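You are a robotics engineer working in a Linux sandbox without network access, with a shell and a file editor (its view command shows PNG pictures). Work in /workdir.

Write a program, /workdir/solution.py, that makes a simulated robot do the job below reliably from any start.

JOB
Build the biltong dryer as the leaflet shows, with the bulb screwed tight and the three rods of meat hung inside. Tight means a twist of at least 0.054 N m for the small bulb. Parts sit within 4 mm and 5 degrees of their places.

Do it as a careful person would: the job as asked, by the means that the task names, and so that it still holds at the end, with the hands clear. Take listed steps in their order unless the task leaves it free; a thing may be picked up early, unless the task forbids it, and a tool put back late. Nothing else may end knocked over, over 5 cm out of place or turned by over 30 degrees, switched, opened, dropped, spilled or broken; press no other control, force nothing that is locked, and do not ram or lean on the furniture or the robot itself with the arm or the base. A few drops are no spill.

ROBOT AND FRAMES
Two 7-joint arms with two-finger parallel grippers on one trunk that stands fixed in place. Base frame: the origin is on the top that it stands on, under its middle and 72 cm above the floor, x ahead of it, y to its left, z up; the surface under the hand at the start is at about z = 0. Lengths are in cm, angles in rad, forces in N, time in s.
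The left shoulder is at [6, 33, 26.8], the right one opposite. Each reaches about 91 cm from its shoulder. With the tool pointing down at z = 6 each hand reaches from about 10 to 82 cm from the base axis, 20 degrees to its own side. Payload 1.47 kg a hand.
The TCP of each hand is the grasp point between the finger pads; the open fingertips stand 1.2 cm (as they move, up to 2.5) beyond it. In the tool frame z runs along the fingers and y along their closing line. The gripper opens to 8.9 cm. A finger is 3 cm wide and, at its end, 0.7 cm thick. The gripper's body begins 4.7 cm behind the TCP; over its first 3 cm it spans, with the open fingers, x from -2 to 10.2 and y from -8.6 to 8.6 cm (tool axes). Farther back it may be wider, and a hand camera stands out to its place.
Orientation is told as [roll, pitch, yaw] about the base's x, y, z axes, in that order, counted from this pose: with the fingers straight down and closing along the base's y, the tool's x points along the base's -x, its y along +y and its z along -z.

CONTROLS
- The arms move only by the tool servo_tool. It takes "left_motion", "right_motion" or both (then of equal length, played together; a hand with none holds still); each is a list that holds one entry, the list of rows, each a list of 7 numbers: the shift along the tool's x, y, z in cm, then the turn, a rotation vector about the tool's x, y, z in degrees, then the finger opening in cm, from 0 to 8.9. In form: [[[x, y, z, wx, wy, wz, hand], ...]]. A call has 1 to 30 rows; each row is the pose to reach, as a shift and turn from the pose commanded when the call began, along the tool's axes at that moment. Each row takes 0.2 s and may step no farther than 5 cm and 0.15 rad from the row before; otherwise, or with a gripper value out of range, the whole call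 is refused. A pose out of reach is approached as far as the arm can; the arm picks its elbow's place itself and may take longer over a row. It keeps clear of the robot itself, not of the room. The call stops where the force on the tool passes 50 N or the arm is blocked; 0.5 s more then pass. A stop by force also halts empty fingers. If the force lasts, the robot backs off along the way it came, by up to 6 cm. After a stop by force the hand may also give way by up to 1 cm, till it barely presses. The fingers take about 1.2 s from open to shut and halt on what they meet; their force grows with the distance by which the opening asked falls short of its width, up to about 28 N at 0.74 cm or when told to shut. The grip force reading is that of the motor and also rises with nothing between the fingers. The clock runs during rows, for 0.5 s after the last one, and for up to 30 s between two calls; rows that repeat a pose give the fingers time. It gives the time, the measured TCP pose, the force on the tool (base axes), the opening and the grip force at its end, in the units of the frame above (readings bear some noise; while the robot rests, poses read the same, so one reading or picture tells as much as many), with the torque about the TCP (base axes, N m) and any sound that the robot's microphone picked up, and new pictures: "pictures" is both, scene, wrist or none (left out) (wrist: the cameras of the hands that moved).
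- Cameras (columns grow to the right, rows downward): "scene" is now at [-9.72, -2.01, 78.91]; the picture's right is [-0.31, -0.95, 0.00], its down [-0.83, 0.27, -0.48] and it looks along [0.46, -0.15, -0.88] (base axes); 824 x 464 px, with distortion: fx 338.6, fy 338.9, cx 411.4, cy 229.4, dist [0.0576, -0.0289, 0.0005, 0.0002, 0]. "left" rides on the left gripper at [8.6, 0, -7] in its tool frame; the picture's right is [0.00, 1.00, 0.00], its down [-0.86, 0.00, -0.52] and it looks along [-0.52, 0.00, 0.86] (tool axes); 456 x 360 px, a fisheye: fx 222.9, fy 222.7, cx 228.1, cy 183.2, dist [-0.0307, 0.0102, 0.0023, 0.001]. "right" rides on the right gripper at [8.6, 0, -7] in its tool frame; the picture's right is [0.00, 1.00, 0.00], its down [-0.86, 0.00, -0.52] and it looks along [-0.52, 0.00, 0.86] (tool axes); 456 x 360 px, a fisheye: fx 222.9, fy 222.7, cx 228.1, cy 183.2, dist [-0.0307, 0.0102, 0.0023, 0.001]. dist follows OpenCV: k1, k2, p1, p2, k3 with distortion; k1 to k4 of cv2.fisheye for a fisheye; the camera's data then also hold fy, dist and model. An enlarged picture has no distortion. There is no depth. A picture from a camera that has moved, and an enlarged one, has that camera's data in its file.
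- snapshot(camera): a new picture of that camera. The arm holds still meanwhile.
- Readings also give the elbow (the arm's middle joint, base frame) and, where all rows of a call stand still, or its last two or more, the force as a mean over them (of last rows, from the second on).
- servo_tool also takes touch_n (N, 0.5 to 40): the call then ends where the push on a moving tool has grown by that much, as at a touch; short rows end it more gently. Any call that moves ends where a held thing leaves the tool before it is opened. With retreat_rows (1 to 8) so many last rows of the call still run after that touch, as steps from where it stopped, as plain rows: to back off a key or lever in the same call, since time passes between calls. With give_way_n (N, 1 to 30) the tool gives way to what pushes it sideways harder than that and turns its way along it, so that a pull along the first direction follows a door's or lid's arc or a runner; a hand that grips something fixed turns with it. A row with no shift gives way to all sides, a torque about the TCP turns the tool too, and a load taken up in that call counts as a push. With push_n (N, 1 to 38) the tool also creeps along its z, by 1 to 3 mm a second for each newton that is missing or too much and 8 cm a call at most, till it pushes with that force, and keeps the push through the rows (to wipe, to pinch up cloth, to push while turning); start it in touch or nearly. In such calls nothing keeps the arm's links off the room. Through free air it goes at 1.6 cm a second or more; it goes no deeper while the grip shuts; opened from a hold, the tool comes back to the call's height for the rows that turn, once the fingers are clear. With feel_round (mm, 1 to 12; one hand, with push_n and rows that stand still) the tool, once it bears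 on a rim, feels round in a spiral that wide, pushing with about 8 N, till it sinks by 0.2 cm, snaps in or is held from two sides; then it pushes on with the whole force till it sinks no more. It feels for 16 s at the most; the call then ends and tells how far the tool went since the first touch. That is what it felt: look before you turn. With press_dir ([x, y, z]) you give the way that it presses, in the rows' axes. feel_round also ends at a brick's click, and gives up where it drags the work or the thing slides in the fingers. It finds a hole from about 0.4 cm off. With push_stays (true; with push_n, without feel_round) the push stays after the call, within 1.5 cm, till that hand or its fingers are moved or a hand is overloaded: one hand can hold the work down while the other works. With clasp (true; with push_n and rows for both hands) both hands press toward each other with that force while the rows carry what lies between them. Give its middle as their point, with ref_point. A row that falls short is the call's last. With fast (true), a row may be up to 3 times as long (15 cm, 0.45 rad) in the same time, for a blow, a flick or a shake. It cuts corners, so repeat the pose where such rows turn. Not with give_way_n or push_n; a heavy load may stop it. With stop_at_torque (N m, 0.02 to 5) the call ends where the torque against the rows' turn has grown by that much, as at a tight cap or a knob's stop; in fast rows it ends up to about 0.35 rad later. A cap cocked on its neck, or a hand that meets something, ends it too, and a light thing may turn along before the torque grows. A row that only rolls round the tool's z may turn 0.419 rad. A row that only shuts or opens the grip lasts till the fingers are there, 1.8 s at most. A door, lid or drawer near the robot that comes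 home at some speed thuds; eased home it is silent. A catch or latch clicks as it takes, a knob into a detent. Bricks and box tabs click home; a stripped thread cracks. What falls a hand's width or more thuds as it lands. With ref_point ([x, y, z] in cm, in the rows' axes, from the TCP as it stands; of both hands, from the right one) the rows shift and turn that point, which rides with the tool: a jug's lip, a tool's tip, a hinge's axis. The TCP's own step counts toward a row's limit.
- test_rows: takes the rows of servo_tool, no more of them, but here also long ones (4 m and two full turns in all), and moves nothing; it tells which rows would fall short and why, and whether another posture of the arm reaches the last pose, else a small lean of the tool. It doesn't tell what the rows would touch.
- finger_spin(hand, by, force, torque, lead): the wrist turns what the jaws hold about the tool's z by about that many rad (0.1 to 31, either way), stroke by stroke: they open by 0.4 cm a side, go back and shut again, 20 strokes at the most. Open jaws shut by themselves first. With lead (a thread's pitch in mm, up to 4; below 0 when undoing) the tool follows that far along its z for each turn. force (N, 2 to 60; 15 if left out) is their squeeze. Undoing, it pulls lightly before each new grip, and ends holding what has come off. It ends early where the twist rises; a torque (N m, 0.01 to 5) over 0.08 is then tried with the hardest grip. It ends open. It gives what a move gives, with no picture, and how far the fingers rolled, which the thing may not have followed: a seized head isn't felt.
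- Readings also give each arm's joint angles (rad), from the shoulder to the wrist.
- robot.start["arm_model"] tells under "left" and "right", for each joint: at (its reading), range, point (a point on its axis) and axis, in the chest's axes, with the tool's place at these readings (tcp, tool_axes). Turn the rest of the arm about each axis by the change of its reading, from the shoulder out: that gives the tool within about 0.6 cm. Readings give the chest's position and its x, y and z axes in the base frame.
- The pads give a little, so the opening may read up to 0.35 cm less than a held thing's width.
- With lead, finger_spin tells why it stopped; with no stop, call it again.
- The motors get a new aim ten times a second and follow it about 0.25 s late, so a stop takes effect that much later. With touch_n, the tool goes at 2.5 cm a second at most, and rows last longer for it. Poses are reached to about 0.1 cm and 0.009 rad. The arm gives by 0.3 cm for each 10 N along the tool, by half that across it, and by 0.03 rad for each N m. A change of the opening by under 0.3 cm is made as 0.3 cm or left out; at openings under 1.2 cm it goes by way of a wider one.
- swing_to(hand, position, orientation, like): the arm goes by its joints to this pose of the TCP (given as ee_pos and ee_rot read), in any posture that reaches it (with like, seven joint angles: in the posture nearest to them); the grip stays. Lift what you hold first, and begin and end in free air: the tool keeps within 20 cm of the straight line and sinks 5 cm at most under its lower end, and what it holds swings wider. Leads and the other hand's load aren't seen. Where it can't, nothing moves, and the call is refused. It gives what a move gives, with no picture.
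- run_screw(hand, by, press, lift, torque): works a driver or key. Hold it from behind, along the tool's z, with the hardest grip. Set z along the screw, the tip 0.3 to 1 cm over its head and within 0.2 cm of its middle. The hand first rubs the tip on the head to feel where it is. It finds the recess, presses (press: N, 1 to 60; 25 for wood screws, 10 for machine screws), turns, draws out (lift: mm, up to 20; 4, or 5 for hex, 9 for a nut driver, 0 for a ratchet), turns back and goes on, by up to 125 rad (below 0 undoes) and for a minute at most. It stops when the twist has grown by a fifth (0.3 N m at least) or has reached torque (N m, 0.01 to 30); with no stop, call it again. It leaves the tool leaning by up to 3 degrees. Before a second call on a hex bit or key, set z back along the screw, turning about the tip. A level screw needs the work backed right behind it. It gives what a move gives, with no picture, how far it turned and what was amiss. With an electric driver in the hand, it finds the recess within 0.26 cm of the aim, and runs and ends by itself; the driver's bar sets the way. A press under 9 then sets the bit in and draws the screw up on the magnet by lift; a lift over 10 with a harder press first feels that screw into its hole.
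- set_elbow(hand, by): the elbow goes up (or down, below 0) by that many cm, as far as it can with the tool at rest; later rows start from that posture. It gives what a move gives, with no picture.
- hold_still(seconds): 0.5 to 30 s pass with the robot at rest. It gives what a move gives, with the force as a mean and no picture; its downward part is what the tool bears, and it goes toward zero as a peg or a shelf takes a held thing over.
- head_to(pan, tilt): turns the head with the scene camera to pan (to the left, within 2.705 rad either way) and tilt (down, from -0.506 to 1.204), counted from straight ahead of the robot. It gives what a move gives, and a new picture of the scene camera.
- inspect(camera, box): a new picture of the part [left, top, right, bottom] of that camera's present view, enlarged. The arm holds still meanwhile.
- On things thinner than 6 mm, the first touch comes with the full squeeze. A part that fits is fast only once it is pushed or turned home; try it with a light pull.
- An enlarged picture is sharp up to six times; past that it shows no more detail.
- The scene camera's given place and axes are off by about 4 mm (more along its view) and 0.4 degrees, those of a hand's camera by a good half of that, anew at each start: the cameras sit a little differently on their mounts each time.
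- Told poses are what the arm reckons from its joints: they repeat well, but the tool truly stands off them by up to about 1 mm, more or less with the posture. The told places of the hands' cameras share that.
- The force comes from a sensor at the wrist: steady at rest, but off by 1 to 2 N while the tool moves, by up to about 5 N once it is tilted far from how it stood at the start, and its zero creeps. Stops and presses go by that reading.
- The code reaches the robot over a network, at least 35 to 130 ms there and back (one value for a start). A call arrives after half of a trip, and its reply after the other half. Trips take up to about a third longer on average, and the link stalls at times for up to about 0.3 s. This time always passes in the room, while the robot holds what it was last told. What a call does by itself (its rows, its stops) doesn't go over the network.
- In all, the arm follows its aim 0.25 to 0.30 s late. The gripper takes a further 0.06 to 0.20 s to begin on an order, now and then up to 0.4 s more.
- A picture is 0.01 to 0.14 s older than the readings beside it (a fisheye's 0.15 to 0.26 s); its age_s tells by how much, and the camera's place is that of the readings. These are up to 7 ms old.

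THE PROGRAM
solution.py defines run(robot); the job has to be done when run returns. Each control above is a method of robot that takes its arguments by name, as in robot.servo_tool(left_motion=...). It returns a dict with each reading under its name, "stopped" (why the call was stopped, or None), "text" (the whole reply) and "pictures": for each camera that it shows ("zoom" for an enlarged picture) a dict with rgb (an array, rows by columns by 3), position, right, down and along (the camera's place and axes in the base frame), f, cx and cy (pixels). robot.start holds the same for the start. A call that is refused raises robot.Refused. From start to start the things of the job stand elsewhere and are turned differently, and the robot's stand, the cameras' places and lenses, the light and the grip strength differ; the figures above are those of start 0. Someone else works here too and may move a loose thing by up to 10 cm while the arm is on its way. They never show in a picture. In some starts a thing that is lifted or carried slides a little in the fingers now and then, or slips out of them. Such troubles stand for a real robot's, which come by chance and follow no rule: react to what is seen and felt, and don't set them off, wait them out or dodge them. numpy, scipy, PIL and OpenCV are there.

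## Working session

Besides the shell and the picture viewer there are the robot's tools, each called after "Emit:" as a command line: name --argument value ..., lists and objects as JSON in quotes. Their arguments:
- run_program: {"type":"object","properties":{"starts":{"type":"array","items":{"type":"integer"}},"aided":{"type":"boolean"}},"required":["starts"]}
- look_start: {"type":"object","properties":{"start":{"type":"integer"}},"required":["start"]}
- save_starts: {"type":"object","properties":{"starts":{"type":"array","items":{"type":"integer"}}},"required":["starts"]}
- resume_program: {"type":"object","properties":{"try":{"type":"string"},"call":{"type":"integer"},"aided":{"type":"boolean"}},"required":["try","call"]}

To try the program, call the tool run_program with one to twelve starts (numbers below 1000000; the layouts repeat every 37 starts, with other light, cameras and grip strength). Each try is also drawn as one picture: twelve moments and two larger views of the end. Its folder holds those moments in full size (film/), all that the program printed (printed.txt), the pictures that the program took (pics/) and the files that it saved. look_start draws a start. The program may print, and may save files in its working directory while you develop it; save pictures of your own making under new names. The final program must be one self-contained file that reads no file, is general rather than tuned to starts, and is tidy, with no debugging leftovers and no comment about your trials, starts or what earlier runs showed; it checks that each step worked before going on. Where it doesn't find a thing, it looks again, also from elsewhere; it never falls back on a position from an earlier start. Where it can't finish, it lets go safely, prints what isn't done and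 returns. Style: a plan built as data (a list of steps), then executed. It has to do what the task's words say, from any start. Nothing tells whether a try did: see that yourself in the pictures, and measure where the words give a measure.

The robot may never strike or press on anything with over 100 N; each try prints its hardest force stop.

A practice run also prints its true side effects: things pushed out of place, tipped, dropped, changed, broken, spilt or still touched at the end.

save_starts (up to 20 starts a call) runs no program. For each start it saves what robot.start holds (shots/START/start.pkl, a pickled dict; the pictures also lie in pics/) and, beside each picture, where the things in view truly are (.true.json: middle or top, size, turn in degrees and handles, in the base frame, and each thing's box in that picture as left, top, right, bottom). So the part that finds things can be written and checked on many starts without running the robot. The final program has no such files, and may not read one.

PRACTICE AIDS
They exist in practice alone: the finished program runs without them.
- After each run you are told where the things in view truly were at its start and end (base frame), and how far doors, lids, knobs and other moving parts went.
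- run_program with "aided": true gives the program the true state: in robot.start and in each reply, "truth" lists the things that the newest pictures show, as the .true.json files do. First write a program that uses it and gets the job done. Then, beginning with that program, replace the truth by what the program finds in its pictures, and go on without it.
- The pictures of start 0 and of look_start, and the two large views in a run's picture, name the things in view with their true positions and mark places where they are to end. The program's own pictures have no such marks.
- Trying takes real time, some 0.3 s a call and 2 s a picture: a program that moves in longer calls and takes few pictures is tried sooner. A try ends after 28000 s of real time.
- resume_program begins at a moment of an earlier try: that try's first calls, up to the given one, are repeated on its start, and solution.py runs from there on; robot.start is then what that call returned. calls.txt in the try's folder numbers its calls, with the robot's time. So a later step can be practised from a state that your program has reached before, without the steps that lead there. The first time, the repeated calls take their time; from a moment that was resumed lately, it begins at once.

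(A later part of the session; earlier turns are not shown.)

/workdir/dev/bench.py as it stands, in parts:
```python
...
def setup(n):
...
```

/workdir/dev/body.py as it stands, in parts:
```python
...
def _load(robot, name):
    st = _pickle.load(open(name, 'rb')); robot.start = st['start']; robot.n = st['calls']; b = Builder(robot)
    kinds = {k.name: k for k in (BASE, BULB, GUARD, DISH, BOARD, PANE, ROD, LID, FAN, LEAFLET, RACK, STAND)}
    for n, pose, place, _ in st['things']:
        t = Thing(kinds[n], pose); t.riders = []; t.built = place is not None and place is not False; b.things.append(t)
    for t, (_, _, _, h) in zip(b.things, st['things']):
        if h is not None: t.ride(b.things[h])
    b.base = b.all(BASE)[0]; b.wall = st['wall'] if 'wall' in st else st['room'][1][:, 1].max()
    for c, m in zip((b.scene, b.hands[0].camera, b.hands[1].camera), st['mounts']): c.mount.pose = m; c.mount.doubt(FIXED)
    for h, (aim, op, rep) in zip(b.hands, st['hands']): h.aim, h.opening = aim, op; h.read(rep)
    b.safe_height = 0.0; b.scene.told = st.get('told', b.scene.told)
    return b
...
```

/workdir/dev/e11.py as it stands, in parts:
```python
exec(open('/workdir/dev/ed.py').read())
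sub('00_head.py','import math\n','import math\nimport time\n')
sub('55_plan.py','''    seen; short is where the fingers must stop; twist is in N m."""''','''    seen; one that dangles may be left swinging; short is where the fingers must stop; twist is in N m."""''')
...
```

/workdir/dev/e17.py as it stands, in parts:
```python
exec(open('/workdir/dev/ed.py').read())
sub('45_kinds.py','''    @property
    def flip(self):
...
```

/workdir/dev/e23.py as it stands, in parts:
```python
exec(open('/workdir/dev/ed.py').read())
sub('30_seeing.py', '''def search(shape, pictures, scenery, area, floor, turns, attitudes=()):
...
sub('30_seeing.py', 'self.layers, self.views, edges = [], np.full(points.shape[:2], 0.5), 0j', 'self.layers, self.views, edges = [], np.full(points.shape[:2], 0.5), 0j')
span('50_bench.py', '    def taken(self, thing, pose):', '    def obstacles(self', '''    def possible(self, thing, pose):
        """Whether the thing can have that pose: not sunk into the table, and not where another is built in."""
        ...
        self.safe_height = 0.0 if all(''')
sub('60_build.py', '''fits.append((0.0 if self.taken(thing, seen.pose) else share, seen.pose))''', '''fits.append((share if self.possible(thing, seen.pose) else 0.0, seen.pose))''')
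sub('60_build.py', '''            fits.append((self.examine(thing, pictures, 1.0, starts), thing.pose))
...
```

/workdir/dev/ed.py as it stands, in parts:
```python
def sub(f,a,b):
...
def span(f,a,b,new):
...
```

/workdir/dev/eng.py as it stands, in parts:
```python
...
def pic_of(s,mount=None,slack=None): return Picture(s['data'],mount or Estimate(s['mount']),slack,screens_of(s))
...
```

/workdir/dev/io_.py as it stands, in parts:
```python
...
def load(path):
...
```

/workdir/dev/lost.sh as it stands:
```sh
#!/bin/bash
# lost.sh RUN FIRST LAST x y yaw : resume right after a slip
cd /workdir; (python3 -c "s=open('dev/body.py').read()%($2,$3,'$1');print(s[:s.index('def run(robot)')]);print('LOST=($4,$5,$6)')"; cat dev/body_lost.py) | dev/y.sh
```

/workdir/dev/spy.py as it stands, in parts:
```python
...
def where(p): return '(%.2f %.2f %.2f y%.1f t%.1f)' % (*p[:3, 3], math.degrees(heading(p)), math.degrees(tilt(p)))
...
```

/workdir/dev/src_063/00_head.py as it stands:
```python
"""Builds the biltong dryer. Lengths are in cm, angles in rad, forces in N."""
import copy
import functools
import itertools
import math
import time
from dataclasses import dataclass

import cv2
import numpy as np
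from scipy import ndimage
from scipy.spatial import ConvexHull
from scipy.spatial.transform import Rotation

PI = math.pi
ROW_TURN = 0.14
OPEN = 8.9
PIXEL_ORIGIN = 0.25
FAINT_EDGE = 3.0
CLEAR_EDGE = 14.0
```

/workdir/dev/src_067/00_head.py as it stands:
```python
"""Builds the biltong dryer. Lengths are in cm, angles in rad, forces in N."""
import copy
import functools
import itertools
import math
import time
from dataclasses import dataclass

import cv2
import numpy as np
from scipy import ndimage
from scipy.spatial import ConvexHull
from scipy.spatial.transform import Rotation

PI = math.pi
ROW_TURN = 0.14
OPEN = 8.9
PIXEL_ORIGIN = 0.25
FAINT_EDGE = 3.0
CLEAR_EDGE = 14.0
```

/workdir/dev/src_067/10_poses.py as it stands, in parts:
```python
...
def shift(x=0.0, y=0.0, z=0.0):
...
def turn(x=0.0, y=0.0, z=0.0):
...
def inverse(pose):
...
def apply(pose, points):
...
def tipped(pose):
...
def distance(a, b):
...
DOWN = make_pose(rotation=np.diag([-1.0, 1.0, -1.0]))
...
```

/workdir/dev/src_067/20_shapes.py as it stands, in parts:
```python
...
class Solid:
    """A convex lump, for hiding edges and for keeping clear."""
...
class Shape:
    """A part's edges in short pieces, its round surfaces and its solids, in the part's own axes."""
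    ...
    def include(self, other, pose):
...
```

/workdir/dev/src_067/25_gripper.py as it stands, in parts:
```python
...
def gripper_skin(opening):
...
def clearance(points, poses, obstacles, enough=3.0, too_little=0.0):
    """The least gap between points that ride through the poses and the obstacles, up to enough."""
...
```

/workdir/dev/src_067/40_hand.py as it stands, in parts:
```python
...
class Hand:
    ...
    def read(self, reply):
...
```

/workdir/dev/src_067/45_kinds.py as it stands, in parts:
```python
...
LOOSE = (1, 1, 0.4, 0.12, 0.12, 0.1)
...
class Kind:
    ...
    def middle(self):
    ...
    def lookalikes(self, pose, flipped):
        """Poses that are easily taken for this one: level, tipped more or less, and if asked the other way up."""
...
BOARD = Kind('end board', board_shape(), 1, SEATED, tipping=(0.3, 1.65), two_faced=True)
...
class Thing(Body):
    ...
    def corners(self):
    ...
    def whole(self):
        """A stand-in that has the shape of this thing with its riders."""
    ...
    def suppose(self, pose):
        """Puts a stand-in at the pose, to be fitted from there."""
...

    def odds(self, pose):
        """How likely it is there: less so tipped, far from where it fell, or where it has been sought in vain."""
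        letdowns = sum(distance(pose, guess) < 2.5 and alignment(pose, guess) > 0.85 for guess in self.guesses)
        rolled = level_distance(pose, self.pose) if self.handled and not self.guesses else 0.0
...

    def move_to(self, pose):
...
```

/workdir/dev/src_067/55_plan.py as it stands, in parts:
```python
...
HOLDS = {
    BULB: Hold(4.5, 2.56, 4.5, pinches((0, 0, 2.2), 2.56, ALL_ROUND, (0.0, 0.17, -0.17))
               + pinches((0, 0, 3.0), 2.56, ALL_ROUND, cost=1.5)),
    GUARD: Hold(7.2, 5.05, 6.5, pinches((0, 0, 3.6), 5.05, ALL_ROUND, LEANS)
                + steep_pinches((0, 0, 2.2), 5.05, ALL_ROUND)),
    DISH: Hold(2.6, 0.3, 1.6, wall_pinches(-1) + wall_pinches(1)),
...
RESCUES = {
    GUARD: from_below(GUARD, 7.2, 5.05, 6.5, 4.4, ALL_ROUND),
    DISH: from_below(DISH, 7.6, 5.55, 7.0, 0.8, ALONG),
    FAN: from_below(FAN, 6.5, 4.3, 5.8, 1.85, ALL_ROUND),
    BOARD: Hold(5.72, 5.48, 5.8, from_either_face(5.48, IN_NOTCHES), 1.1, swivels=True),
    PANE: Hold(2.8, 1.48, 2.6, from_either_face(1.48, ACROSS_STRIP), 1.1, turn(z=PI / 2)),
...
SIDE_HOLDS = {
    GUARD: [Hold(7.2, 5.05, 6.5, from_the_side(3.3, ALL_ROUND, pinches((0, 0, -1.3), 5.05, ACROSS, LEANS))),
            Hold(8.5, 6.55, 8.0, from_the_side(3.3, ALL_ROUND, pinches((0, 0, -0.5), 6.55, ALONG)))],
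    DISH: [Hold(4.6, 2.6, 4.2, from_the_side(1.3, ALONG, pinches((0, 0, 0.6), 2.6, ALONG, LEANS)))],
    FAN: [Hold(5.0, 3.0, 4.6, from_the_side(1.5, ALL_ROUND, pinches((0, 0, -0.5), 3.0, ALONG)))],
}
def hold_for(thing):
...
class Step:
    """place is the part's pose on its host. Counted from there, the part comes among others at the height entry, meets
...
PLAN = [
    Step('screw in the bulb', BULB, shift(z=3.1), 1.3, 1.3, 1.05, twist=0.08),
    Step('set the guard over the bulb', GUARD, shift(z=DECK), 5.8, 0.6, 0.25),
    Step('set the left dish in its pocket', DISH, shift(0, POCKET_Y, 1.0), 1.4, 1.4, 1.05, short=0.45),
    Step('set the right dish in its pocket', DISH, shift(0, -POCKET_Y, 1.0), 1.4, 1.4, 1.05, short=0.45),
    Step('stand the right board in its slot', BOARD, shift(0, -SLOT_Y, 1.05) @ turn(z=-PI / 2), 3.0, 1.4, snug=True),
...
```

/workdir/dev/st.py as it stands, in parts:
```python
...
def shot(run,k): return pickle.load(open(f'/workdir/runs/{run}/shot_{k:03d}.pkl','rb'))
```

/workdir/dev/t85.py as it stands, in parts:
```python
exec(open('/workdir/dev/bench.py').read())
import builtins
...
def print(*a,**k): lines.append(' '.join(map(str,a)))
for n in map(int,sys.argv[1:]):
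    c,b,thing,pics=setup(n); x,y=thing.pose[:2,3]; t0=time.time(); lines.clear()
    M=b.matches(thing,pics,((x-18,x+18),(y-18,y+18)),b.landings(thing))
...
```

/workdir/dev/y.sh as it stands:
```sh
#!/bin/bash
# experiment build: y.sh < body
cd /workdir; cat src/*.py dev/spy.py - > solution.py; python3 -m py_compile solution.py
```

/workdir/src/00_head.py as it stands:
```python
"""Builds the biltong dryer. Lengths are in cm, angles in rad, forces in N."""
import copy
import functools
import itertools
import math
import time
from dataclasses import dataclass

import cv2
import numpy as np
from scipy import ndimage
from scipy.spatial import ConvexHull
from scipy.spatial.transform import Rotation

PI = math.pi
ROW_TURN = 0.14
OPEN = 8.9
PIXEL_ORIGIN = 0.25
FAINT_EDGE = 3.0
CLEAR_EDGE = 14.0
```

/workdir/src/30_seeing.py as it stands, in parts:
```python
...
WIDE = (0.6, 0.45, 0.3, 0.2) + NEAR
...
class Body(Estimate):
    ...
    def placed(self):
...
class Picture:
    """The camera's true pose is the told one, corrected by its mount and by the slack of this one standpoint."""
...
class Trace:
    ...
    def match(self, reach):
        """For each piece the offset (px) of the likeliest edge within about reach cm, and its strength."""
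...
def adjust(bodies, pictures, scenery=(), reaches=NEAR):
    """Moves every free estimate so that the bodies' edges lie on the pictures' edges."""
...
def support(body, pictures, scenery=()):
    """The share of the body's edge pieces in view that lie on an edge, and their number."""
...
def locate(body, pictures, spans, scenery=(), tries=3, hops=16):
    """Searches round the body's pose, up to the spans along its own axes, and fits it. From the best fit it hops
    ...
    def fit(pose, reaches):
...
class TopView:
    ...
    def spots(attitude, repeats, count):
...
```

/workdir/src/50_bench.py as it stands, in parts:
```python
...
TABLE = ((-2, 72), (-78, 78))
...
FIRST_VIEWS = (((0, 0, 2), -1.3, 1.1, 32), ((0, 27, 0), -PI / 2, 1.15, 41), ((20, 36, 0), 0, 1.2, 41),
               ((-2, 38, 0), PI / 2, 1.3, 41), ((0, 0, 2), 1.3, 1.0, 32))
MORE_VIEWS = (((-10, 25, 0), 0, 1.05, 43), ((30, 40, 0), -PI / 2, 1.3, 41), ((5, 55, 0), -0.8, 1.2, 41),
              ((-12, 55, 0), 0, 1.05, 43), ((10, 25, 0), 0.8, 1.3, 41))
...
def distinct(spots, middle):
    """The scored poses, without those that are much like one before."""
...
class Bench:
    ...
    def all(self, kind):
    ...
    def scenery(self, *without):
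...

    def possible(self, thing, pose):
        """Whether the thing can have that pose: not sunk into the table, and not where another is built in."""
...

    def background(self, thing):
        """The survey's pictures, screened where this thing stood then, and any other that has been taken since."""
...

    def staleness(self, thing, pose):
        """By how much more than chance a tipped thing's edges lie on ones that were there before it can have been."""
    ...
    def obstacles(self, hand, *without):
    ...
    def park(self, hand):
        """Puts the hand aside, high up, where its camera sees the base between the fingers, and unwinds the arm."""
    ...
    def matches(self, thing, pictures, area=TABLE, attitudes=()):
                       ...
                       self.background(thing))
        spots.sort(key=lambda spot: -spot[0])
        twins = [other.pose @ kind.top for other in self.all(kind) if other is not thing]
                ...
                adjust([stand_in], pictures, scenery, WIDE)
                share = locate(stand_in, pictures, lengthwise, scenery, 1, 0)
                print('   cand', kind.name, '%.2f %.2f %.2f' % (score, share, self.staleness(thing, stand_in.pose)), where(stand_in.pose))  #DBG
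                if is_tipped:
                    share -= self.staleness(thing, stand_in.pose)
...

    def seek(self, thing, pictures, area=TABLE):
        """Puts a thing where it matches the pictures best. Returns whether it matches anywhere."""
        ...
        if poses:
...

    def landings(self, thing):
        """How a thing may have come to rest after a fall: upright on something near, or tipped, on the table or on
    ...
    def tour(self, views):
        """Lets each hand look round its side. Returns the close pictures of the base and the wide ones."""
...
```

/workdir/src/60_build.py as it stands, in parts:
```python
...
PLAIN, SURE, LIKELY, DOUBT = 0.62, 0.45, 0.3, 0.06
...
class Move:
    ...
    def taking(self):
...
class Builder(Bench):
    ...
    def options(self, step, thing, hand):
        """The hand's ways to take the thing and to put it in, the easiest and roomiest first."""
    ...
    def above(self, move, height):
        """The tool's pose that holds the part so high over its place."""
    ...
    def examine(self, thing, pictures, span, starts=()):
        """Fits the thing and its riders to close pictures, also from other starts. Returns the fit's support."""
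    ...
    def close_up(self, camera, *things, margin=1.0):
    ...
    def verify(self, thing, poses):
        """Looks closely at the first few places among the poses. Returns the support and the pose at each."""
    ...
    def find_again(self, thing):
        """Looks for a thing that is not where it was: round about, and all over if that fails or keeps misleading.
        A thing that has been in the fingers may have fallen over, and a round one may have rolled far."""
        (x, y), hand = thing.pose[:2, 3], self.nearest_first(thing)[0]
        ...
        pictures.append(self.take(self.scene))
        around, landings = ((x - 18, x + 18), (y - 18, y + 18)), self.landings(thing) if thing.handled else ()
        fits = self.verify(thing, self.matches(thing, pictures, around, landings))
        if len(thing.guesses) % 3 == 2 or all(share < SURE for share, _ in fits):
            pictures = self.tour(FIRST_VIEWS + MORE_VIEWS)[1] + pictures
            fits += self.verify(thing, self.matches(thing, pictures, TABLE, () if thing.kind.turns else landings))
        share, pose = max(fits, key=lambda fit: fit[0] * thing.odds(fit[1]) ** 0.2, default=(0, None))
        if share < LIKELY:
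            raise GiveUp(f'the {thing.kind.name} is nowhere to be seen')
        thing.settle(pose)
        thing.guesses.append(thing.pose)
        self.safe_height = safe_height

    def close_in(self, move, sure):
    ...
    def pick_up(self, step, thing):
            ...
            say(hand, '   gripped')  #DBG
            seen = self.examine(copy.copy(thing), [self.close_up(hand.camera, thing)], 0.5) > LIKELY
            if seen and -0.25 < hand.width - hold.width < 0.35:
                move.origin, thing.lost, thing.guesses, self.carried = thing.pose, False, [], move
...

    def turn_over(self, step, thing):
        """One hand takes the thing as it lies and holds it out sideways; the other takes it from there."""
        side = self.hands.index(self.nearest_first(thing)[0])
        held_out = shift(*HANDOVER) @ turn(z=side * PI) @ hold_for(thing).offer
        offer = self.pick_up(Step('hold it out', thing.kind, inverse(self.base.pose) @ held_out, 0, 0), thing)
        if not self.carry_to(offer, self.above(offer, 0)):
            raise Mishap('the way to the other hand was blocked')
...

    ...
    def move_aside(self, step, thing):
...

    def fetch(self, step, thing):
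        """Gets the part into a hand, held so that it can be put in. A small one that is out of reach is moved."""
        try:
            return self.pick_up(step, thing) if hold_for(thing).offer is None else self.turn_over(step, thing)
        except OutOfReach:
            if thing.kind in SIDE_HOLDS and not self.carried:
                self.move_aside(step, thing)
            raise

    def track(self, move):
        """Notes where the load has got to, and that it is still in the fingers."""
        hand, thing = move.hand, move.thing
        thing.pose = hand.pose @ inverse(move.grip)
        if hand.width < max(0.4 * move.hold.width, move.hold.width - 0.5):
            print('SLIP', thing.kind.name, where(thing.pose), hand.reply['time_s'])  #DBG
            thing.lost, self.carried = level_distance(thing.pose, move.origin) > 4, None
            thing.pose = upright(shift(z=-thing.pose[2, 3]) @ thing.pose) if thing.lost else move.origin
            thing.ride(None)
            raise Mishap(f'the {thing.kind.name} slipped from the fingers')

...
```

```bash
cd /workdir && head -16 /tmp/cands_12.txt; echo; head -14 /tmp/cands_73.txt; echo; head -20 /tmp/cands_69.txt; echo; head -20 /tmp/cands_64.txt; sed -n '/^SLIP/,$p' runs/055_start16/log.txt | grep -v "elbow\|no reach" | cut -c1-170 | sed -n '1,40p' | grep -v "cand end board 0.[0-9]* 0.[0-3]"
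```

```text
   cand end board 0.19 0.30 0.00 (32.24 22.91 14.16 y-168.4 t1.7)
   cand end board 0.18 0.35 0.00 (31.44 22.54 15.02 y16.1 t1.0)
   cand end board 0.17 0.30 0.00 (30.88 18.78 15.08 y-178.6 t1.0)
   cand end board 0.26 0.33 0.16 (47.98 28.03 3.33 y-178.3 t9.5)
   cand end board 0.24 0.34 0.04 (51.55 30.37 3.22 y-2.0 t33.9)
   cand end board 0.24 0.32 0.06 (51.37 28.31 3.79 y179.9 t27.0)
   cand end board 0.23 0.41 0.13 (48.13 30.84 2.72 y-0.3 t17.7)
   cand end board 0.22 0.31 0.15 (52.22 29.83 4.76 y178.8 t31.7)
   cand end board 0.21 0.39 0.02 (48.30 29.00 3.32 y0.7 t33.4)
   cand end board 0.20 0.38 0.10 (49.37 27.79 3.61 y179.2 t13.0)
   cand end board 0.20 0.34 0.12 (49.40 26.45 2.96 y3.5 t7.7)
   cand end board 0.20 0.31 0.12 (48.16 29.37 4.95 y174.9 t19.1)
   cand end board 0.19 0.35 0.17 (51.38 27.60 5.28 y2.9 t30.9)
   cand end board 0.19 0.32 0.09 (48.19 24.68 3.23 y174.8 t10.4)
   cand end board 0.19 0.32 0.15 (51.24 29.54 4.97 y177.7 t25.4)
   cand end board 0.19 0.22 0.03 (52.74 29.51 3.09 y-179.3 t8.7)

   cand end board 0.12 0.28 0.00 (41.41 6.24 1.90 y-81.9 t0.2)
   cand end board 0.12 0.28 0.00 (41.12 6.15 -0.17 y-81.4 t1.3)
   cand end board 0.11 0.38 0.00 (52.72 7.54 -0.01 y-86.8 t2.5)
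   cand end board 0.20 0.52 0.13 (54.02 23.04 3.68 y0.6 t42.1)
   cand end board 0.19 0.34 0.13 (39.36 20.92 3.38 y0.7 t32.6)
   cand end board 0.18 0.28 0.09 (69.32 28.50 1.78 y95.6 t63.2)
   cand end board 0.18 0.30 0.13 (68.22 15.26 6.49 y71.2 t95.5)
   cand end board 0.17 0.39 0.12 (55.42 23.21 0.35 y-0.8 t40.0)
   cand end board 0.17 0.24 0.07 (69.44 31.50 5.10 y-85.2 t88.2)
   cand end board 0.17 0.53 0.11 (51.19 22.89 1.64 y0.3 t28.6)
   cand end board 0.17 0.29 0.08 (68.84 10.45 5.68 y-98.4 t83.7)
   cand end board 0.17 0.26 0.11 (68.59 21.72 4.64 y93.3 t78.9)
   cand end board 0.17 0.34 0.06 (37.93 25.15 3.66 y165.4 t78.5)
   cand end board 0.17 0.30 0.10 (68.17 13.08 7.17 y73.3 t104.1)

   cand pane 0.29 0.20 0.00 (41.81 38.08 -0.10 y94.7 t1.3)
   cand pane 0.28 0.20 0.00 (38.32 37.20 1.94 y-86.2 t1.4)
   cand pane 0.27 0.20 0.00 (40.39 37.19 2.05 y-87.5 t1.1)
   cand pane 0.44 0.41 0.00 (39.46 23.44 5.45 y-5.8 t98.9)
   cand pane 0.38 0.44 0.00 (66.01 20.43 3.76 y172.2 t90.9)
   cand pane 0.38 0.29 0.00 (39.79 28.83 4.14 y2.9 t88.5)
   cand pane 0.37 0.30 0.10 (39.97 27.16 5.13 y-13.8 t94.1)
   cand pane 0.37 0.50 0.01 (39.56 23.82 5.76 y-7.4 t99.3)
   cand pane 0.36 0.28 0.10 (39.22 19.31 5.67 y5.5 t92.4)
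   cand pane 0.35 0.38 0.03 (39.84 17.97 3.87 y-3.0 t93.7)
   cand pane 0.29 0.40 0.00 (66.50 24.29 3.11 y172.0 t87.9)
   cand pane 0.28 0.28 0.00 (40.20 28.01 7.10 y5.6 t103.5)
   cand pane 0.27 0.35 0.00 (66.86 27.26 5.31 y174.0 t98.1)
   cand pane 0.27 0.31 0.06 (39.70 24.85 4.34 y-2.3 t78.1)
   cand pane 0.24 0.34 0.09 (39.47 21.80 3.86 y4.2 t67.6)
   cand pane 0.24 0.34 0.08 (33.60 24.99 1.72 y87.6 t93.1)
   cand pane 0.23 0.35 0.02 (39.72 23.02 4.81 y-1.4 t75.2)
   cand pane 0.23 0.23 0.04 (37.79 23.98 1.12 y90.8 t86.8)
   cand pane 0.23 0.27 0.02 (37.36 24.31 3.91 y95.4 t92.6)
   cand pane 0.23 0.33 0.13 (30.38 25.02 1.86 y91.6 t97.5)

   cand pane 0.24 0.35 0.00 (43.81 17.47 15.91 y-179.3 t1.9)
   cand pane 0.21 0.37 0.00 (32.52 15.95 13.93 y179.7 t2.7)
   cand pane 0.20 0.28 0.00 (30.59 17.83 16.02 y2.7 t1.4)
   cand pane 0.25 0.46 0.05 (28.65 2.09 3.74 y-9.5 t96.1)
   cand pane 0.23 0.35 0.01 (51.14 -13.57 3.88 y-179.9 t89.3)
   cand pane 0.22 0.34 0.10 (50.20 -9.16 3.09 y-172.2 t85.2)
   cand pane 0.22 0.33 0.06 (27.17 2.39 3.74 y-16.8 t90.4)
   cand pane 0.21 0.36 0.01 (12.72 -7.92 3.31 y-4.5 t86.6)
   cand pane 0.21 0.29 0.00 (12.91 -2.02 3.21 y-7.1 t87.6)
   cand pane 0.20 0.44 0.07 (39.10 -2.60 3.65 y179.1 t91.3)
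   cand pane 0.19 0.45 0.00 (54.04 -1.95 0.36 y168.6 t86.8)
   cand pane 0.19 0.39 0.05 (50.27 -7.93 2.00 y172.1 t69.1)
   cand pane 0.19 0.29 0.01 (23.32 5.52 2.41 y2.7 t19.0)
   cand pane 0.19 0.32 0.17 (39.98 17.18 3.71 y-4.3 t80.6)
   cand pane 0.18 0.53 0.21 (23.66 -12.56 2.37 y-1.3 t76.4)
   cand pane 0.18 0.28 0.00 (13.42 -6.96 0.92 y-0.4 t72.1)
   cand pane 0.18 0.43 0.04 (52.68 -1.94 5.64 y163.9 t99.5)
   cand pane 0.18 0.26 0.00 (24.70 9.30 3.81 y5.6 t18.6)
   cand pane 0.18 0.38 0.01 (27.44 -6.50 1.45 y4.5 t70.3)
   cand pane 0.18 0.35 0.03 (50.21 -4.87 0.16 y-179.8 t63.4)
SLIP end board (47.95 28.09 18.25 y0.0 t0.1) 118.2
stand the right board in its slot: the end board slipped from the fingers
  take left (48.02 28.02 14.96 y-90.1 t0.1) put (31.22 -20.02 15.44 y179.9 t0.1)
   examine end board 0.45 0.42 0.43 (48.04 28.03 0.57 y-0.1 t0.1) -> (48.01 28.34 0.31 y-0.5 t1.0) 21
   failed 126.6 [48.02, 27.99, 22.99] F [-0.5, 0.4, 0.4] T [-0.05, -0.06, 0.01] w 3.0   
stand the right board in its slot: the end board was not where it had been
   cand end board 0.27 0.40 (36.83 28.17 3.29 y-178.8 t26.9)
   cand end board 0.24 0.40 (51.46 27.89 3.25 y-1.4 t33.5)
   cand end board 0.24 0.63 (48.07 28.23 2.67 y-0.2 t17.7)
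   cand end board 0.24 0.54 (48.04 28.20 2.66 y179.8 t17.6)
   cand end board 0.24 0.40 (49.22 28.17 2.64 y-179.7 t11.8)
   cand end board 0.22 0.41 (37.49 28.97 4.36 y176.3 t26.5)
 FOUND end board (48.07 28.23 2.67 y-0.2 t17.7) [45.8 28.2  9.7] [([45.9, 28.1, 9.8], 180.0, 18), ([52.7, 28.0, 8.1], 180.0, 0)] shot 28 call 85
  take left (43.35 28.15 17.42 y-90.2 t17.7) put (31.22 -20.02 16.54 y179.9 t0.1)
   examine end board 0.86 0.44 0.47 (48.07 28.23 2.67 y-0.2 t17.7) -> (48.19 28.13 2.66 y-0.0 t18.1) 29
   examine end board 0.87 (48.19 28.13 2.66 y-0.0 t18.1) -> (48.14 28.14 2.75 y-0.1 t18.0) 31
   near 0.99
   gripped 200.6 [43.37, 28.08, 17.45] F [-0.6, 0.7, 0.0] T [-0.12, -0.09, -0.03] w 1.19   
   examine end board 0.82 (48.14 28.14 2.75 y-0.1 t18.0) -> (48.21 28.06 2.64 y0.0 t18.0) 32
```

```bash
cd /workdir && cat > dev/e24.py <<'EOF'
exec(open('/workdir/dev/ed.py').read())
sub('45_kinds.py', '''    def odds(self, pose):''', '''    def fit_tipped(self, pictures, scenery):
        """Fits a stand-in whose top is about right, sliding it and swinging it about that. Returns the support."""
        top, hinged = self.kind.top, Shape()
        hinged.include(self.shape, inverse(top))
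        hung = Body(hinged, self.pose @ top, LOOSE)
        spans = np.multiply((0, 0.3, 0.08), self.shape.corners.max(axis=0)).tolist() + [0, 0.22, 0]
        for _ in range(2):
            share = locate(hung, pictures, spans, scenery, 2, 0)
        self.pose = hung.pose @ inverse(top)
        return share

    def odds(self, pose):''')
sub('50_bench.py', '''                share = locate(stand_in, pictures, lengthwise, scenery, 1, 0)
''', '''                share = locate(stand_in, pictures, lengthwise, scenery, 1, 0)
                if is_tipped and share > 0.3: share = stand_in.fit_tipped(pictures, scenery)
''')
EOF
python dev/e24.py && cat >> dev/bench.py <<'EOF'
_search=search
CASE=[0]
def search(*a):
    f=f'/tmp/search_{CASE[0]}.pkl'
    if not os.path.exists(f): pickle.dump(_search(*a),open(f,'wb'))
    return pickle.load(open(f,'rb'))
EOF
sed -i 's/c,b,thing,pics=setup(n); x,y/CASE[0]=n; c,b,thing,pics=setup(n); x,y/' dev/t85.py
(timeout 560 python dev/t85.py 12 73 69 7 74 64 > /tmp/a.log 2>&1 &  timeout 560 python dev/t85.py 6 17 14 49 63 65 > /tmp/b.log 2>&1; wait); cat /tmp/a.log /tmp/b.log
```

```text
12 end board true at None of 0 [48.21, 28.06, 2.64, 0.0, 18.0] first None |  0.19 0.42 0.05 (44.38 30.56 1.36 y-3.0 t11.0) 79 s
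73 end board true at 0 of 2 [52.88, 22.85, 2.7, 0, 36.4] first (52.88 22.85 2.71 y-0.1 t36.4) |  0.20 0.65 0.11 (52.88 22.85 2.71 y-0.1 t36.4) 69 s
69 pane true at None of 4 [40.89, 23.97, 3.34, -8.0, 92.3] first (40.97 23.72 5.36 y-7.3 t98.2) |  0.44 0.67 0.00 (40.97 23.72 5.36 y-7.3 t98.2) 47 s
7 pane true at 4 of 6 [39.73, 26.19, 2.9, 0.4, 18.4] first (44.11 23.35 1.96 y-179.5 t3.5) |  0.20 0.58 0.00 (44.11 23.35 1.96 y-179.5 t3.5) 50 s
74 guard true at 0 of 2 [15.9, 12.9, 2.4, 121, 90] first (12.54 18.56 2.37 y-60.4 t89.6) |  0.15 0.54 0.00 (12.54 18.56 2.37 y-60.4 t89.6) 29 s
64 pane true at None of 7 None first (29.00 3.31 4.85 y-5.5 t101.3) |  0.25 0.51 0.02 (29.00 3.31 4.85 y-5.5 t101.3) 50 s
6 end board true at 0 of 1 [48.81, 21.41, 3.35, -0.2, 22.2] first (49.02 21.67 3.26 y-0.3 t23.0) |  0.19 0.66 0.09 (49.02 21.67 3.26 y-0.3 t23.0) 75 s
17 end board true at 0 of 1 [48.63, 22.37, 3.26, -0.2, 21.6] first (48.38 22.51 3.16 y-0.5 t20.6) |  0.28 0.76 0.16 (48.38 22.51 3.16 y-0.5 t20.6) 79 s
14 pane true at 2 of 3 [34.78, 44.56, 3.34, -0.0, 18.0] first (36.79 44.75 2.88 y-179.5 t9.4) |  0.29 0.63 0.10 (36.79 44.75 2.88 y-179.5 t9.4) 56 s
49 pane true at None of 7 [39.56, 2.8, 1.97, -9.5, 26.6] first (36.98 11.85 3.82 y160.1 t90.8) |  0.31 0.72 0.02 (36.98 11.85 3.82 y160.1 t90.8) 56 s
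63 pane true at 0 of 15 [37.78, 22.97, 3.05, 0.1, 99.0] first (37.72 23.38 3.38 y179.5 t100.1) |  0.35 0.85 0.00 (37.73 23.38 3.37 y179.5 t100.0) 54 s
65 dish true at None of 12 None first (29.88 13.05 2.69 y-176.5 t87.9) |  0.25 0.78 0.00 (29.88 13.05 2.69 y-176.5 t87.9) 77 s
```

```bash
cd /workdir && cat > dev/e25.py <<'EOF'
exec(open('/workdir/dev/ed.py').read())
sub('45_kinds.py', '''        spans = np.multiply((0, 0.3, 0.08), self.shape.corners.max(axis=0)).tolist() + [0, 0.22, 0]
        for _ in range(2):
            share = locate(hung, pictures, spans, scenery, 2, 0)
''', '''        _, half_length, height = self.shape.corners.max(axis=0)
        for slide in (0.55 * half_length, 0.15 * half_length):
            share = locate(hung, pictures, (0, slide, 0.08 * height, 0, 0.22, 0), scenery, 3, 0)
''')
span('50_bench.py', '    def possible(self, thing, pose):', '    def background(self', '''    def possible(self, thing, pose, apart=2.0):
        """Whether the thing can have that pose: not sunk into the table, and so far apart from others of its kind."""
        top, twins = thing.kind.top, [other for other in self.all(thing.kind) if other is not thing]
        sunk = tipped(pose) and apply(pose, thing.shape.corners)[:, 2].min() < -0.7
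        return not sunk and all(distance(pose @ top, twin.pose @ top) > apart for twin in twins)

''')
span('50_bench.py', '        spots.sort(key=lambda spot: -spot[0])', '    def seek(self', '''        spots = sorted((spot for spot in spots if self.possible(thing, spot[1], 3.0)), key=lambda spot: -spot[0])
        matches, lengthwise = [], (0, 0.15 * kind.shape.corners[:, 1].max(), 0, 0, 0, 0)
        for is_tipped, count, overlap in ((False, 3, 0.05), (True, 24, 1.0)):
            clear = ((score, pose) for score, pose in spots if tipped(pose) == is_tipped and score > kind.match
                     and clearance(footprint, [pose], others, 0.0) > -overlap)
            for score, pose in itertools.islice(distinct(clear, kind.middle) if is_tipped else clear, count):
                stand_in.suppose(pose)
                adjust([stand_in], pictures, scenery, WIDE)
                share = locate(stand_in, pictures, lengthwise, scenery, 1, 0)
                fits = score * share > kind.match
                # A tipped thing leans on others, and is so easily imagined that it has to fit better.
                if is_tipped:
                    share = stand_in.fit_tipped(pictures, scenery) - self.staleness(thing, stand_in.pose)
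                    fits = share > 0.38 and clearance(kind.middle[None, :3, 3], [stand_in.pose], others) > 0
                print('   cand', kind.name, '%.2f %.2f %.2f' % (score, share, 0), where(stand_in.pose))  #DBG
                if fits and self.possible(thing, stand_in.pose):
                    matches.append((thing.odds(stand_in.pose) * score * share ** 2, stand_in.pose))
        return [pose for _, pose in sorted(matches, key=lambda match: -match[0])]

''')
sub('60_build.py', '''            seen = self.examine(copy.copy(thing), [self.close_up(hand.camera, thing)], 0.5) > LIKELY
''', '''            gripped = thing.pose
            seen = self.examine(thing, [self.close_up(hand.camera, thing)], 0.5) > LIKELY
            thing.move_to(gripped)
''')
span('60_build.py', '''        around, landings = ((x - 18''', '''        share, pose = max(fits, key=lambda fit: fit[0] * thing.odds''', '''        around, landings = ((x - 18, x + 18), (y - 18, y + 18)), self.landings(thing)
        fits = self.verify(thing, self.matches(thing, pictures, around, landings if thing.handled else ()))
        if len(thing.guesses) % 3 == 2 or all(share < SURE for share, _ in fits):
            pictures = self.tour(FIRST_VIEWS + MORE_VIEWS)[1] + pictures
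            fits += self.verify(thing, self.matches(thing, pictures, TABLE, () if thing.kind.turns else landings))
        if any(thing.kind.tipping) and all(share < SURE for share, _ in fits):
            fits += self.verify(thing, self.matches(thing, pictures, around, landings))
''')
sub('60_build.py', '''        A thing that has been in the fingers may have fallen over, and a round one may have rolled far."""''', '''        It may have fallen over, above all if it has been in the fingers, and a round one may have rolled far."""''')
sub('60_build.py', '''        thing.guesses.append(thing.pose)
''', '''        thing.guesses.append(thing.pose)
        thing.handled |= thing.pose[2, 2] < 0.7
''')
EOF
python dev/e25.py; cat > dev/t86.py <<'EOF'
exec(open('/workdir/dev/bench.py').read())
import dataclasses
c,b,thing,pics=setup(73)
thing.pose=shift(52.88,22.85,2.7)@turn(y=-math.radians(36.4))
for h in b.hands: b.park(h)
for name,hold in (('usual',HOLDS[BOARD]),('notch',RESCUES[BOARD])):
    for h in b.hands:
        o=b.options(dataclasses.replace(PLAN[5],hold=hold),thing,h); print(name,h.side,[(where(m.taking@inverse(DOWN)),where(b.above(m,0)@inverse(DOWN))) for m in o[:3]])
    print([round(clearance(gripper_skin(hold.opening),[thing.pose@g],b.obstacles(b.hands[0],thing),1.5),2) for _,g in hold.grips])
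EOF
(timeout 500 python dev/t85.py 12 73 69 7 74 64 > /tmp/a.log 2>&1 & (python dev/t86.py; timeout 500 python dev/t85.py 6 17 14 49 63 65) > /tmp/b.log 2>&1; wait); cat /tmp/a.log /tmp/b.log
```

```text
12 end board true at 0 of 1 [48.21, 28.06, 2.64, 0.0, 18.0] first (48.07 28.23 2.66 y-0.2 t17.7) |  0.23 0.46 0.00 (48.07 28.23 2.66 y-0.2 t17.7) 45 s
73 end board true at 0 of 2 [52.88, 22.85, 2.7, 0, 36.4] first (52.88 22.85 2.71 y-0.1 t36.4) |  0.20 0.54 0.00 (52.88 22.85 2.71 y-0.1 t36.4) 40 s
69 pane true at None of 8 [40.89, 23.97, 3.34, -8.0, 92.3] first (40.97 23.72 5.36 y-7.3 t98.2) |  0.44 0.67 0.00 (40.97 23.72 5.36 y-7.3 t98.2) 31 s
7 pane true at None of 3 [39.73, 26.19, 2.9, 0.4, 18.4] first (39.32 23.65 3.52 y-0.4 t79.0) |  0.22 0.58 0.00 (39.70 22.53 3.21 y-0.0 t19.2) 32 s
74 guard true at 0 of 3 [15.9, 12.9, 2.4, 121, 90] first (12.54 18.56 2.37 y-60.4 t89.6) |  0.15 0.54 0.00 (12.54 18.56 2.37 y-60.4 t89.6) 28 s
64 pane true at None of 7 None first (29.00 3.31 4.86 y-5.4 t101.4) |  0.19 0.55 0.00 (53.80 -1.67 3.27 y167.6 t98.8) 30 s
usual left []
usual right []
[np.float64(-0.4), np.float64(-0.4), np.float64(-0.23), np.float64(-0.23)]
notch left [('(45.82 22.85 16.09 y-180.0 t9.4)', '(31.24 0.42 16.03 y-89.9 t45.8)'), ('(45.67 22.85 16.13 y-180.0 t0.8)', '(31.24 0.32 16.14 y-89.9 t37.2)')]
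notch right []
[np.float64(0.16), np.float64(0.16), np.float64(-0.4), np.float64(-0.4), np.float64(0.02), np.float64(0.02), np.float64(-0.4), np.float64(-0.4)]
6 end board true at 0 of 3 [48.81, 21.41, 3.35, -0.2, 22.2] first (49.02 21.67 3.26 y-0.3 t23.0) |  0.19 0.56 0.00 (49.02 21.67 3.26 y-0.3 t23.0) 45 s
17 end board true at 0 of 1 [48.63, 22.37, 3.26, -0.2, 21.6] first (48.38 22.51 3.16 y-0.5 t20.6) |  0.28 0.60 0.00 (48.38 22.51 3.16 y-0.5 t20.6) 43 s
14 pane true at 2 of 3 [34.78, 44.56, 3.34, -0.0, 18.0] first (36.64 44.75 2.91 y-179.5 t10.1) |  0.29 0.55 0.00 (36.64 44.75 2.91 y-179.5 t10.1) 34 s
49 pane true at None of 6 [39.56, 2.8, 1.97, -9.5, 26.6] first (36.98 11.85 3.82 y160.1 t90.8) |  0.31 0.70 0.00 (36.98 11.85 3.82 y160.1 t90.8) 33 s
63 pane true at 0 of 16 [37.78, 22.97, 3.05, 0.1, 99.0] first (37.72 23.38 3.38 y179.5 t100.1) |  0.35 0.85 0.00 (37.73 23.37 3.37 y179.5 t100.0) 31 s
65 dish true at None of 12 None first (29.88 13.05 2.69 y-176.5 t87.9) |  0.25 0.78 0.00 (29.88 13.05 2.69 y-176.5 t87.9) 30 s
```

```bash
cd /workdir && cat > dev/t87.py <<'EOF'
exec(open('/workdir/dev/bench.py').read())
import builtins
def print(*a,**k): pass
for n in map(int,sys.argv[1:]):
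    CASE[0]=n; c,b,thing,pics=setup(n); x,y=thing.pose[:2,3]; kind=thing.kind
    M=b.matches(thing,pics,((x-18,x+18),(y-18,y+18)),b.landings(thing))
    builtins.print(n,c['kind'],c['true'],[where(m) for m in M[:5]])
    close=[pic_of(shot(c['run'],k)) for k in range(c['pics'][1]+1,c['pics'][1]+4)]
    poses=M
    for _ in range(2):
        if not poses: break
        near = [distance(pose @ kind.middle, poses[0] @ kind.middle) < 4 for pose in poses]
        here = list(itertools.compress(poses, near)); poses = [pose for pose, is_near in zip(poses, near) if not is_near]
        thing.move_to(here[0])
        starts = here[1:3] + [other for pose in here[:2] for other in kind.lookalikes(pose, thing.handled)]
        share=b.examine(thing,close,1.0,starts); line='   verify %.2f %s stale %.2f'%(share,where(thing.pose),b.staleness(thing,thing.pose))
        s=thing.whole(); s.suppose(thing.pose); sh=s.fit_tipped(close,b.scenery(thing)); line+=' -> %.2f %s'%(sh,where(s.pose))
        sh=locate(s,close,(1,1,0,0,0,0),b.scenery(thing))
        builtins.print(line,' -> %.2f %s'%(sh,where(s.pose)),flush=True)
EOF
(timeout 500 python dev/t87.py 7 69 12 > /tmp/a.log 2>&1 &  timeout 500 python dev/t87.py 14 63 6 > /tmp/b.log 2>&1; wait); cat /tmp/a.log /tmp/b.log
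```

```text
7 pane [39.73, 26.19, 2.9, 0.4, 18.4] ['(39.32 23.65 3.52 y-0.4 t79.0)', '(41.30 26.17 7.93 y-23.9 t107.7)', '(44.10 23.75 2.58 y-178.2 t8.6)']
Traceback (most recent call last):
  File "/workdir/dev/t87.py", line 16, in <module>
    share=b.examine(thing,close,1.0,starts); line='   verify %.2f %s stale %.2f'%(share,where(thing.pose),b.staleness(thing,thing.pose))
  File "/workdir/src/60_build.py", line 126, in examine
    print('   examine', thing.kind.name, ' '.join('%.2f' % f[0] for f in fits), where(thing.pose), '->', where(pose), pictures[-1].number)  #DBG
                                                                                                                      ^^^^^^^^^^^^^^^^^^^
AttributeError: 'Picture' object has no attribute 'number'
14 pane [34.78, 44.56, 3.34, -0.0, 18.0] ['(36.64 44.75 2.91 y-179.5 t10.1)', '(35.77 45.10 1.43 y0.8 t14.1)', '(35.97 44.67 3.07 y0.6 t13.0)']
Traceback (most recent call last):
  File "/workdir/dev/t87.py", line 16, in <module>
    share=b.examine(thing,close,1.0,starts); line='   verify %.2f %s stale %.2f'%(share,where(thing.pose),b.staleness(thing,thing.pose))
  File "/workdir/src/60_build.py", line 126, in examine
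    print('   examine', thing.kind.name, ' '.join('%.2f' % f[0] for f in fits), where(thing.pose), '->', where(pose), pictures[-1].number)  #DBG
                                                                                                                      ^^^^^^^^^^^^^^^^^^^
AttributeError: 'Picture' object has no attribute 'number'
```

```bash
cd /workdir && cat > dev/e26.py <<'EOF'
exec(open('/workdir/dev/ed.py').read())
span('50_bench.py', '    def possible(self, thing, pose, apart=2.0):', '    def background(self', '''    def possible(self, thing, pose, apart=2.0):
        """Whether the thing can have that pose: not sunk into the table, and so far apart from the others of its kind,
        on which it may lean unless they are built in."""
        sunk = tipped(pose) and apply(pose, thing.shape.corners)[:, 2].min() < -0.7
        twins = [(twin.pose, twin.kind.top if twin.built else np.eye(4))
                 for twin in self.all(thing.kind) if twin is not thing]
        return not sunk and all(distance(pose @ spot, twin @ spot) > apart for twin, spot in twins)

''')
EOF
python dev/e26.py; sed -i 's/^def print(\*a,\*\*k): pass/def print(*a,**k): pass\nPicture.number=0/' dev/t87.py
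(timeout 500 python dev/t87.py 7 69 12 > /tmp/a.log 2>&1 &  timeout 500 python dev/t87.py 14 63 6 > /tmp/b.log 2>&1; wait); cat /tmp/a.log /tmp/b.log
```

```text
7 pane [39.73, 26.19, 2.9, 0.4, 18.4] ['(39.31 22.52 3.15 y-0.1 t20.8)', '(39.70 22.53 3.21 y-0.0 t19.2)', '(39.32 23.65 3.52 y-0.4 t79.0)', '(41.30 26.17 7.93 y-23.9 t107.7)', '(51.57 19.70 4.67 y-179.9 t34.4)']
   verify 0.78 (39.55 22.55 3.19 y0.1 t19.4) stale 0.02 -> 0.77 (39.55 22.55 3.19 y0.1 t19.4)  -> 0.77 (39.55 22.55 3.19 y0.1 t19.4)
   verify 0.52 (39.25 24.21 3.03 y0.4 t90.4) stale 0.03 -> 0.52 (39.25 24.21 3.03 y0.4 t90.4)  -> 0.52 (39.25 24.21 3.03 y0.4 t90.4)
69 pane [40.89, 23.97, 3.34, -8.0, 92.3] ['(40.97 23.72 5.36 y-7.3 t98.2)', '(39.56 23.82 5.77 y-7.4 t99.3)', '(40.50 22.73 7.17 y-4.4 t110.5)', '(39.48 23.41 3.19 y3.1 t78.3)', '(40.60 23.80 5.66 y1.2 t97.2)']
   verify 0.83 (40.90 23.95 3.40 y-7.5 t89.6) stale 0.00 -> 0.82 (40.90 23.95 3.41 y-7.5 t89.6)  -> 0.82 (40.90 23.95 3.41 y-7.5 t89.6)
   verify 0.64 (65.90 20.38 5.55 y171.3 t99.2) stale 0.00 -> 0.67 (65.96 20.46 4.90 y172.1 t96.5)  -> 0.67 (65.95 20.46 4.95 y172.1 t96.7)
12 end board [48.21, 28.06, 2.64, 0.0, 18.0] ['(48.07 28.23 2.66 y-0.2 t17.7)', '(48.26 28.18 2.75 y-0.1 t22.9)']
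   verify 0.81 (48.22 28.00 2.70 y0.0 t18.1) stale 0.17 -> 0.81 (48.22 28.00 2.70 y0.0 t18.1)  -> 0.80 (48.22 28.00 2.70 y0.0 t18.1)
14 pane [34.78, 44.56, 3.34, -0.0, 18.0] ['(36.64 44.75 2.91 y-179.5 t10.1)', '(35.77 45.10 1.43 y0.8 t14.1)', '(35.97 44.67 3.07 y0.6 t13.0)']
   verify 0.78 (35.82 44.60 3.14 y0.1 t13.4) stale 0.15 -> 0.78 (35.84 44.61 3.13 y0.1 t13.3)  -> 0.78 (35.84 44.61 3.13 y0.1 t13.3)
63 pane [37.78, 22.97, 3.05, 0.1, 99.0] ['(37.72 23.38 3.38 y179.5 t100.1)', '(37.73 23.39 3.36 y179.6 t100.0)', '(37.73 23.37 3.37 y179.5 t100.0)', '(37.73 23.38 3.37 y179.5 t100.0)', '(37.73 23.38 3.37 y179.5 t100.0)']
   verify 0.87 (37.74 23.41 3.15 y-179.5 t99.1) stale 0.02 -> 0.87 (37.74 23.41 3.16 y-179.5 t99.1)  -> 0.87 (37.74 23.41 3.16 y-179.5 t99.1)
   verify 0.40 (31.97 19.23 14.17 y0.1 t1.4) stale 0.00 -> 0.44 (32.56 15.39 13.68 y0.1 t2.3)  -> 0.45 (32.58 15.54 13.71 y-0.3 t3.1)
6 end board [48.81, 21.41, 3.35, -0.2, 22.2] ['(49.02 21.67 3.26 y-0.3 t23.0)', '(49.02 21.68 3.25 y179.8 t23.1)']
   verify 0.83 (49.04 21.56 3.35 y179.9 t23.3) stale 0.13 -> 0.84 (49.04 21.55 3.35 y179.9 t23.3)  -> 0.84 (49.04 21.55 3.35 y179.9 t23.3)
```

```bash
cd /workdir && cat > dev/e27.py <<'EOF'
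exec(open('/workdir/dev/ed.py').read())
sub('00_head.py', 'from dataclasses import dataclass', 'from dataclasses import dataclass, replace')
sub('60_build.py', '''    def turn_over(self, step, thing):''', '''    def turn_over(self, step, thing, hold):''')
sub('60_build.py', '''turn(z=side * PI) @ hold_for(thing).offer
        offer = self.pick_up(Step('hold it out', thing.kind, inverse(self.base.pose) @ held_out, 0, 0), thing)
''', '''turn(z=side * PI) @ hold.offer
        showing = Step('hold it out', thing.kind, inverse(self.base.pose) @ held_out, 0, 0, hold=hold)
        offer = self.pick_up(showing, thing)
''')
span('60_build.py', '    def fetch(self, step, thing):', '    def track(self', '''    def fetch(self, step, thing):
        """Gets the part into a hand, held so that it can be put in. Where that cannot be done as it lies, a small one
        is moved first, and a flat one that leans is taken as if it lay."""
        def take(hold):
            return self.turn_over(step, thing, hold) if hold.hands_over else self.pick_up(replace(step, hold=hold), thing)

        usual = hold_for(thing)
        try:
            return take(usual)
        except OutOfReach:
            if self.carried:
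                raise
            if thing.kind in SIDE_HOLDS:
                self.move_aside(step, thing)
            elif tipped(thing.pose) and RESCUES.get(thing.kind, usual) is not usual:
                return take(RESCUES[thing.kind])
            raise

''')
sub('60_build.py', '''            return self.turn_over(step, thing, hold) if hold.hands_over else self.pick_up(replace(step, hold=hold), thing)
''', '''            if hold.offer is None:
                return self.pick_up(replace(step, hold=hold), thing)
            return self.turn_over(step, thing, hold)
''')
EOF
python dev/e27.py; cat dev/body_lost.py; python - <<'EOF'
s=open('/workdir/dev/body.py').read()
s=s.replace("""    b.safe_height = 0.0; b.scene""","""    import os, glob
    folder = os.path.dirname(name); first = _pickle.load(open(sorted(glob.glob(folder + '/state_*.pkl'))[0], 'rb'))
    b.layout = [(t, Body(t.shape, o[1]).placed()) for t, o in zip(b.things, first['things'])]
    for t in b.things: t.handled = t.built
    mount = dict(scene=b.scene.mount, left=b.hands[0].camera.mount, right=b.hands[1].camera.mount)
    for f in sorted(glob.glob(folder + '/shot_*.pkl'))[1:30]:
        s = _pickle.load(open(f, 'rb'))
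        if s['tag']: break
        if s['data'].get('model') in ('fisheye', 'radial'): b.surveyed.append(Picture(s['data'], mount[s['camera']], None, [(p, Solid(c)) for p, c in s['screens']]))
    b.safe_height = 0.0; b.scene""")
open('/workdir/dev/body.py','w').write(s)
EOF
awk '$2>415 && $2<432' runs/068_start152/calls.txt
```

```text
def run(robot):
    now = robot.start; robot = _Counter(robot)
    b = _load(robot, '/workdir/runs/' + STATE + '/state_%02d.pkl' % FIRST)
    step = PLAN[FIRST]; thing = next(t for t in b.all(step.kind) if not t.built)
    for h in b.hands: h.read(now); h.aim = h.pose; h.opening = 0.0 if h.width < 1 else OPEN
    thing.ride(None); thing.home = thing.pose; thing.lost = thing.handled = True; thing.pose = shift(*LOST[:2], 0) @ turn(z=math.radians(LOST[2]))
    for k in range(FIRST, LAST):
        print('== step', k, PLAN[k].name, 'calls', robot.n); _TAG[0] = str(k)
        try: b.perform(PLAN[k])
        except GiveUp as e: print('GIVE UP', k, e); break
    b.stand_back()
211 415.3 s servo_tool
212 415.4 s inspect
213 419.1 s servo_tool
214 420.2 s servo_tool
215 420.3 s inspect
216 420.6 s test_rows
217 422.3 s servo_tool
218 422.4 s test_rows
219 422.5 s test_rows
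220 422.8 s test_rows
221 422.8 s test_rows
222 430.0 s servo_tool
223 430.8 s servo_tool
224 430.8 s inspect
225 430.9 s inspect
```

```bash
cd /workdir && dev/lost.sh 068_start152 5 8 52.69 23.1 0; sed -n '112,138p' runs/067_start151/calls.txt | tr '\n' ';'
```

```text
112 289.3 s test_rows;113 289.5 s test_rows;114 293.3 s servo_tool;115 293.5 s inspect;116 293.6 s inspect;117 299.0 s servo_tool;118 299.2 s snapshot;119 299.3 s snapshot;120 299.4 s test_rows;121 304.1 s servo_tool;122 304.2 s snapshot;123 304.4 s test_rows;124 308.9 s servo_tool;125 310.3 s set_elbow;126 310.4 s snapshot;127 310.6 s test_rows;128 317.3 s servo_tool;129 318.1 s servo_tool;130 318.3 s snapshot;131 318.4 s test_rows;132 325.1 s servo_tool;133 326.0 s servo_tool;134 327.3 s servo_tool;135 327.4 s snapshot;136 339.5 s test_rows;137 346.0 s servo_tool;138 346.1 s inspect;
```

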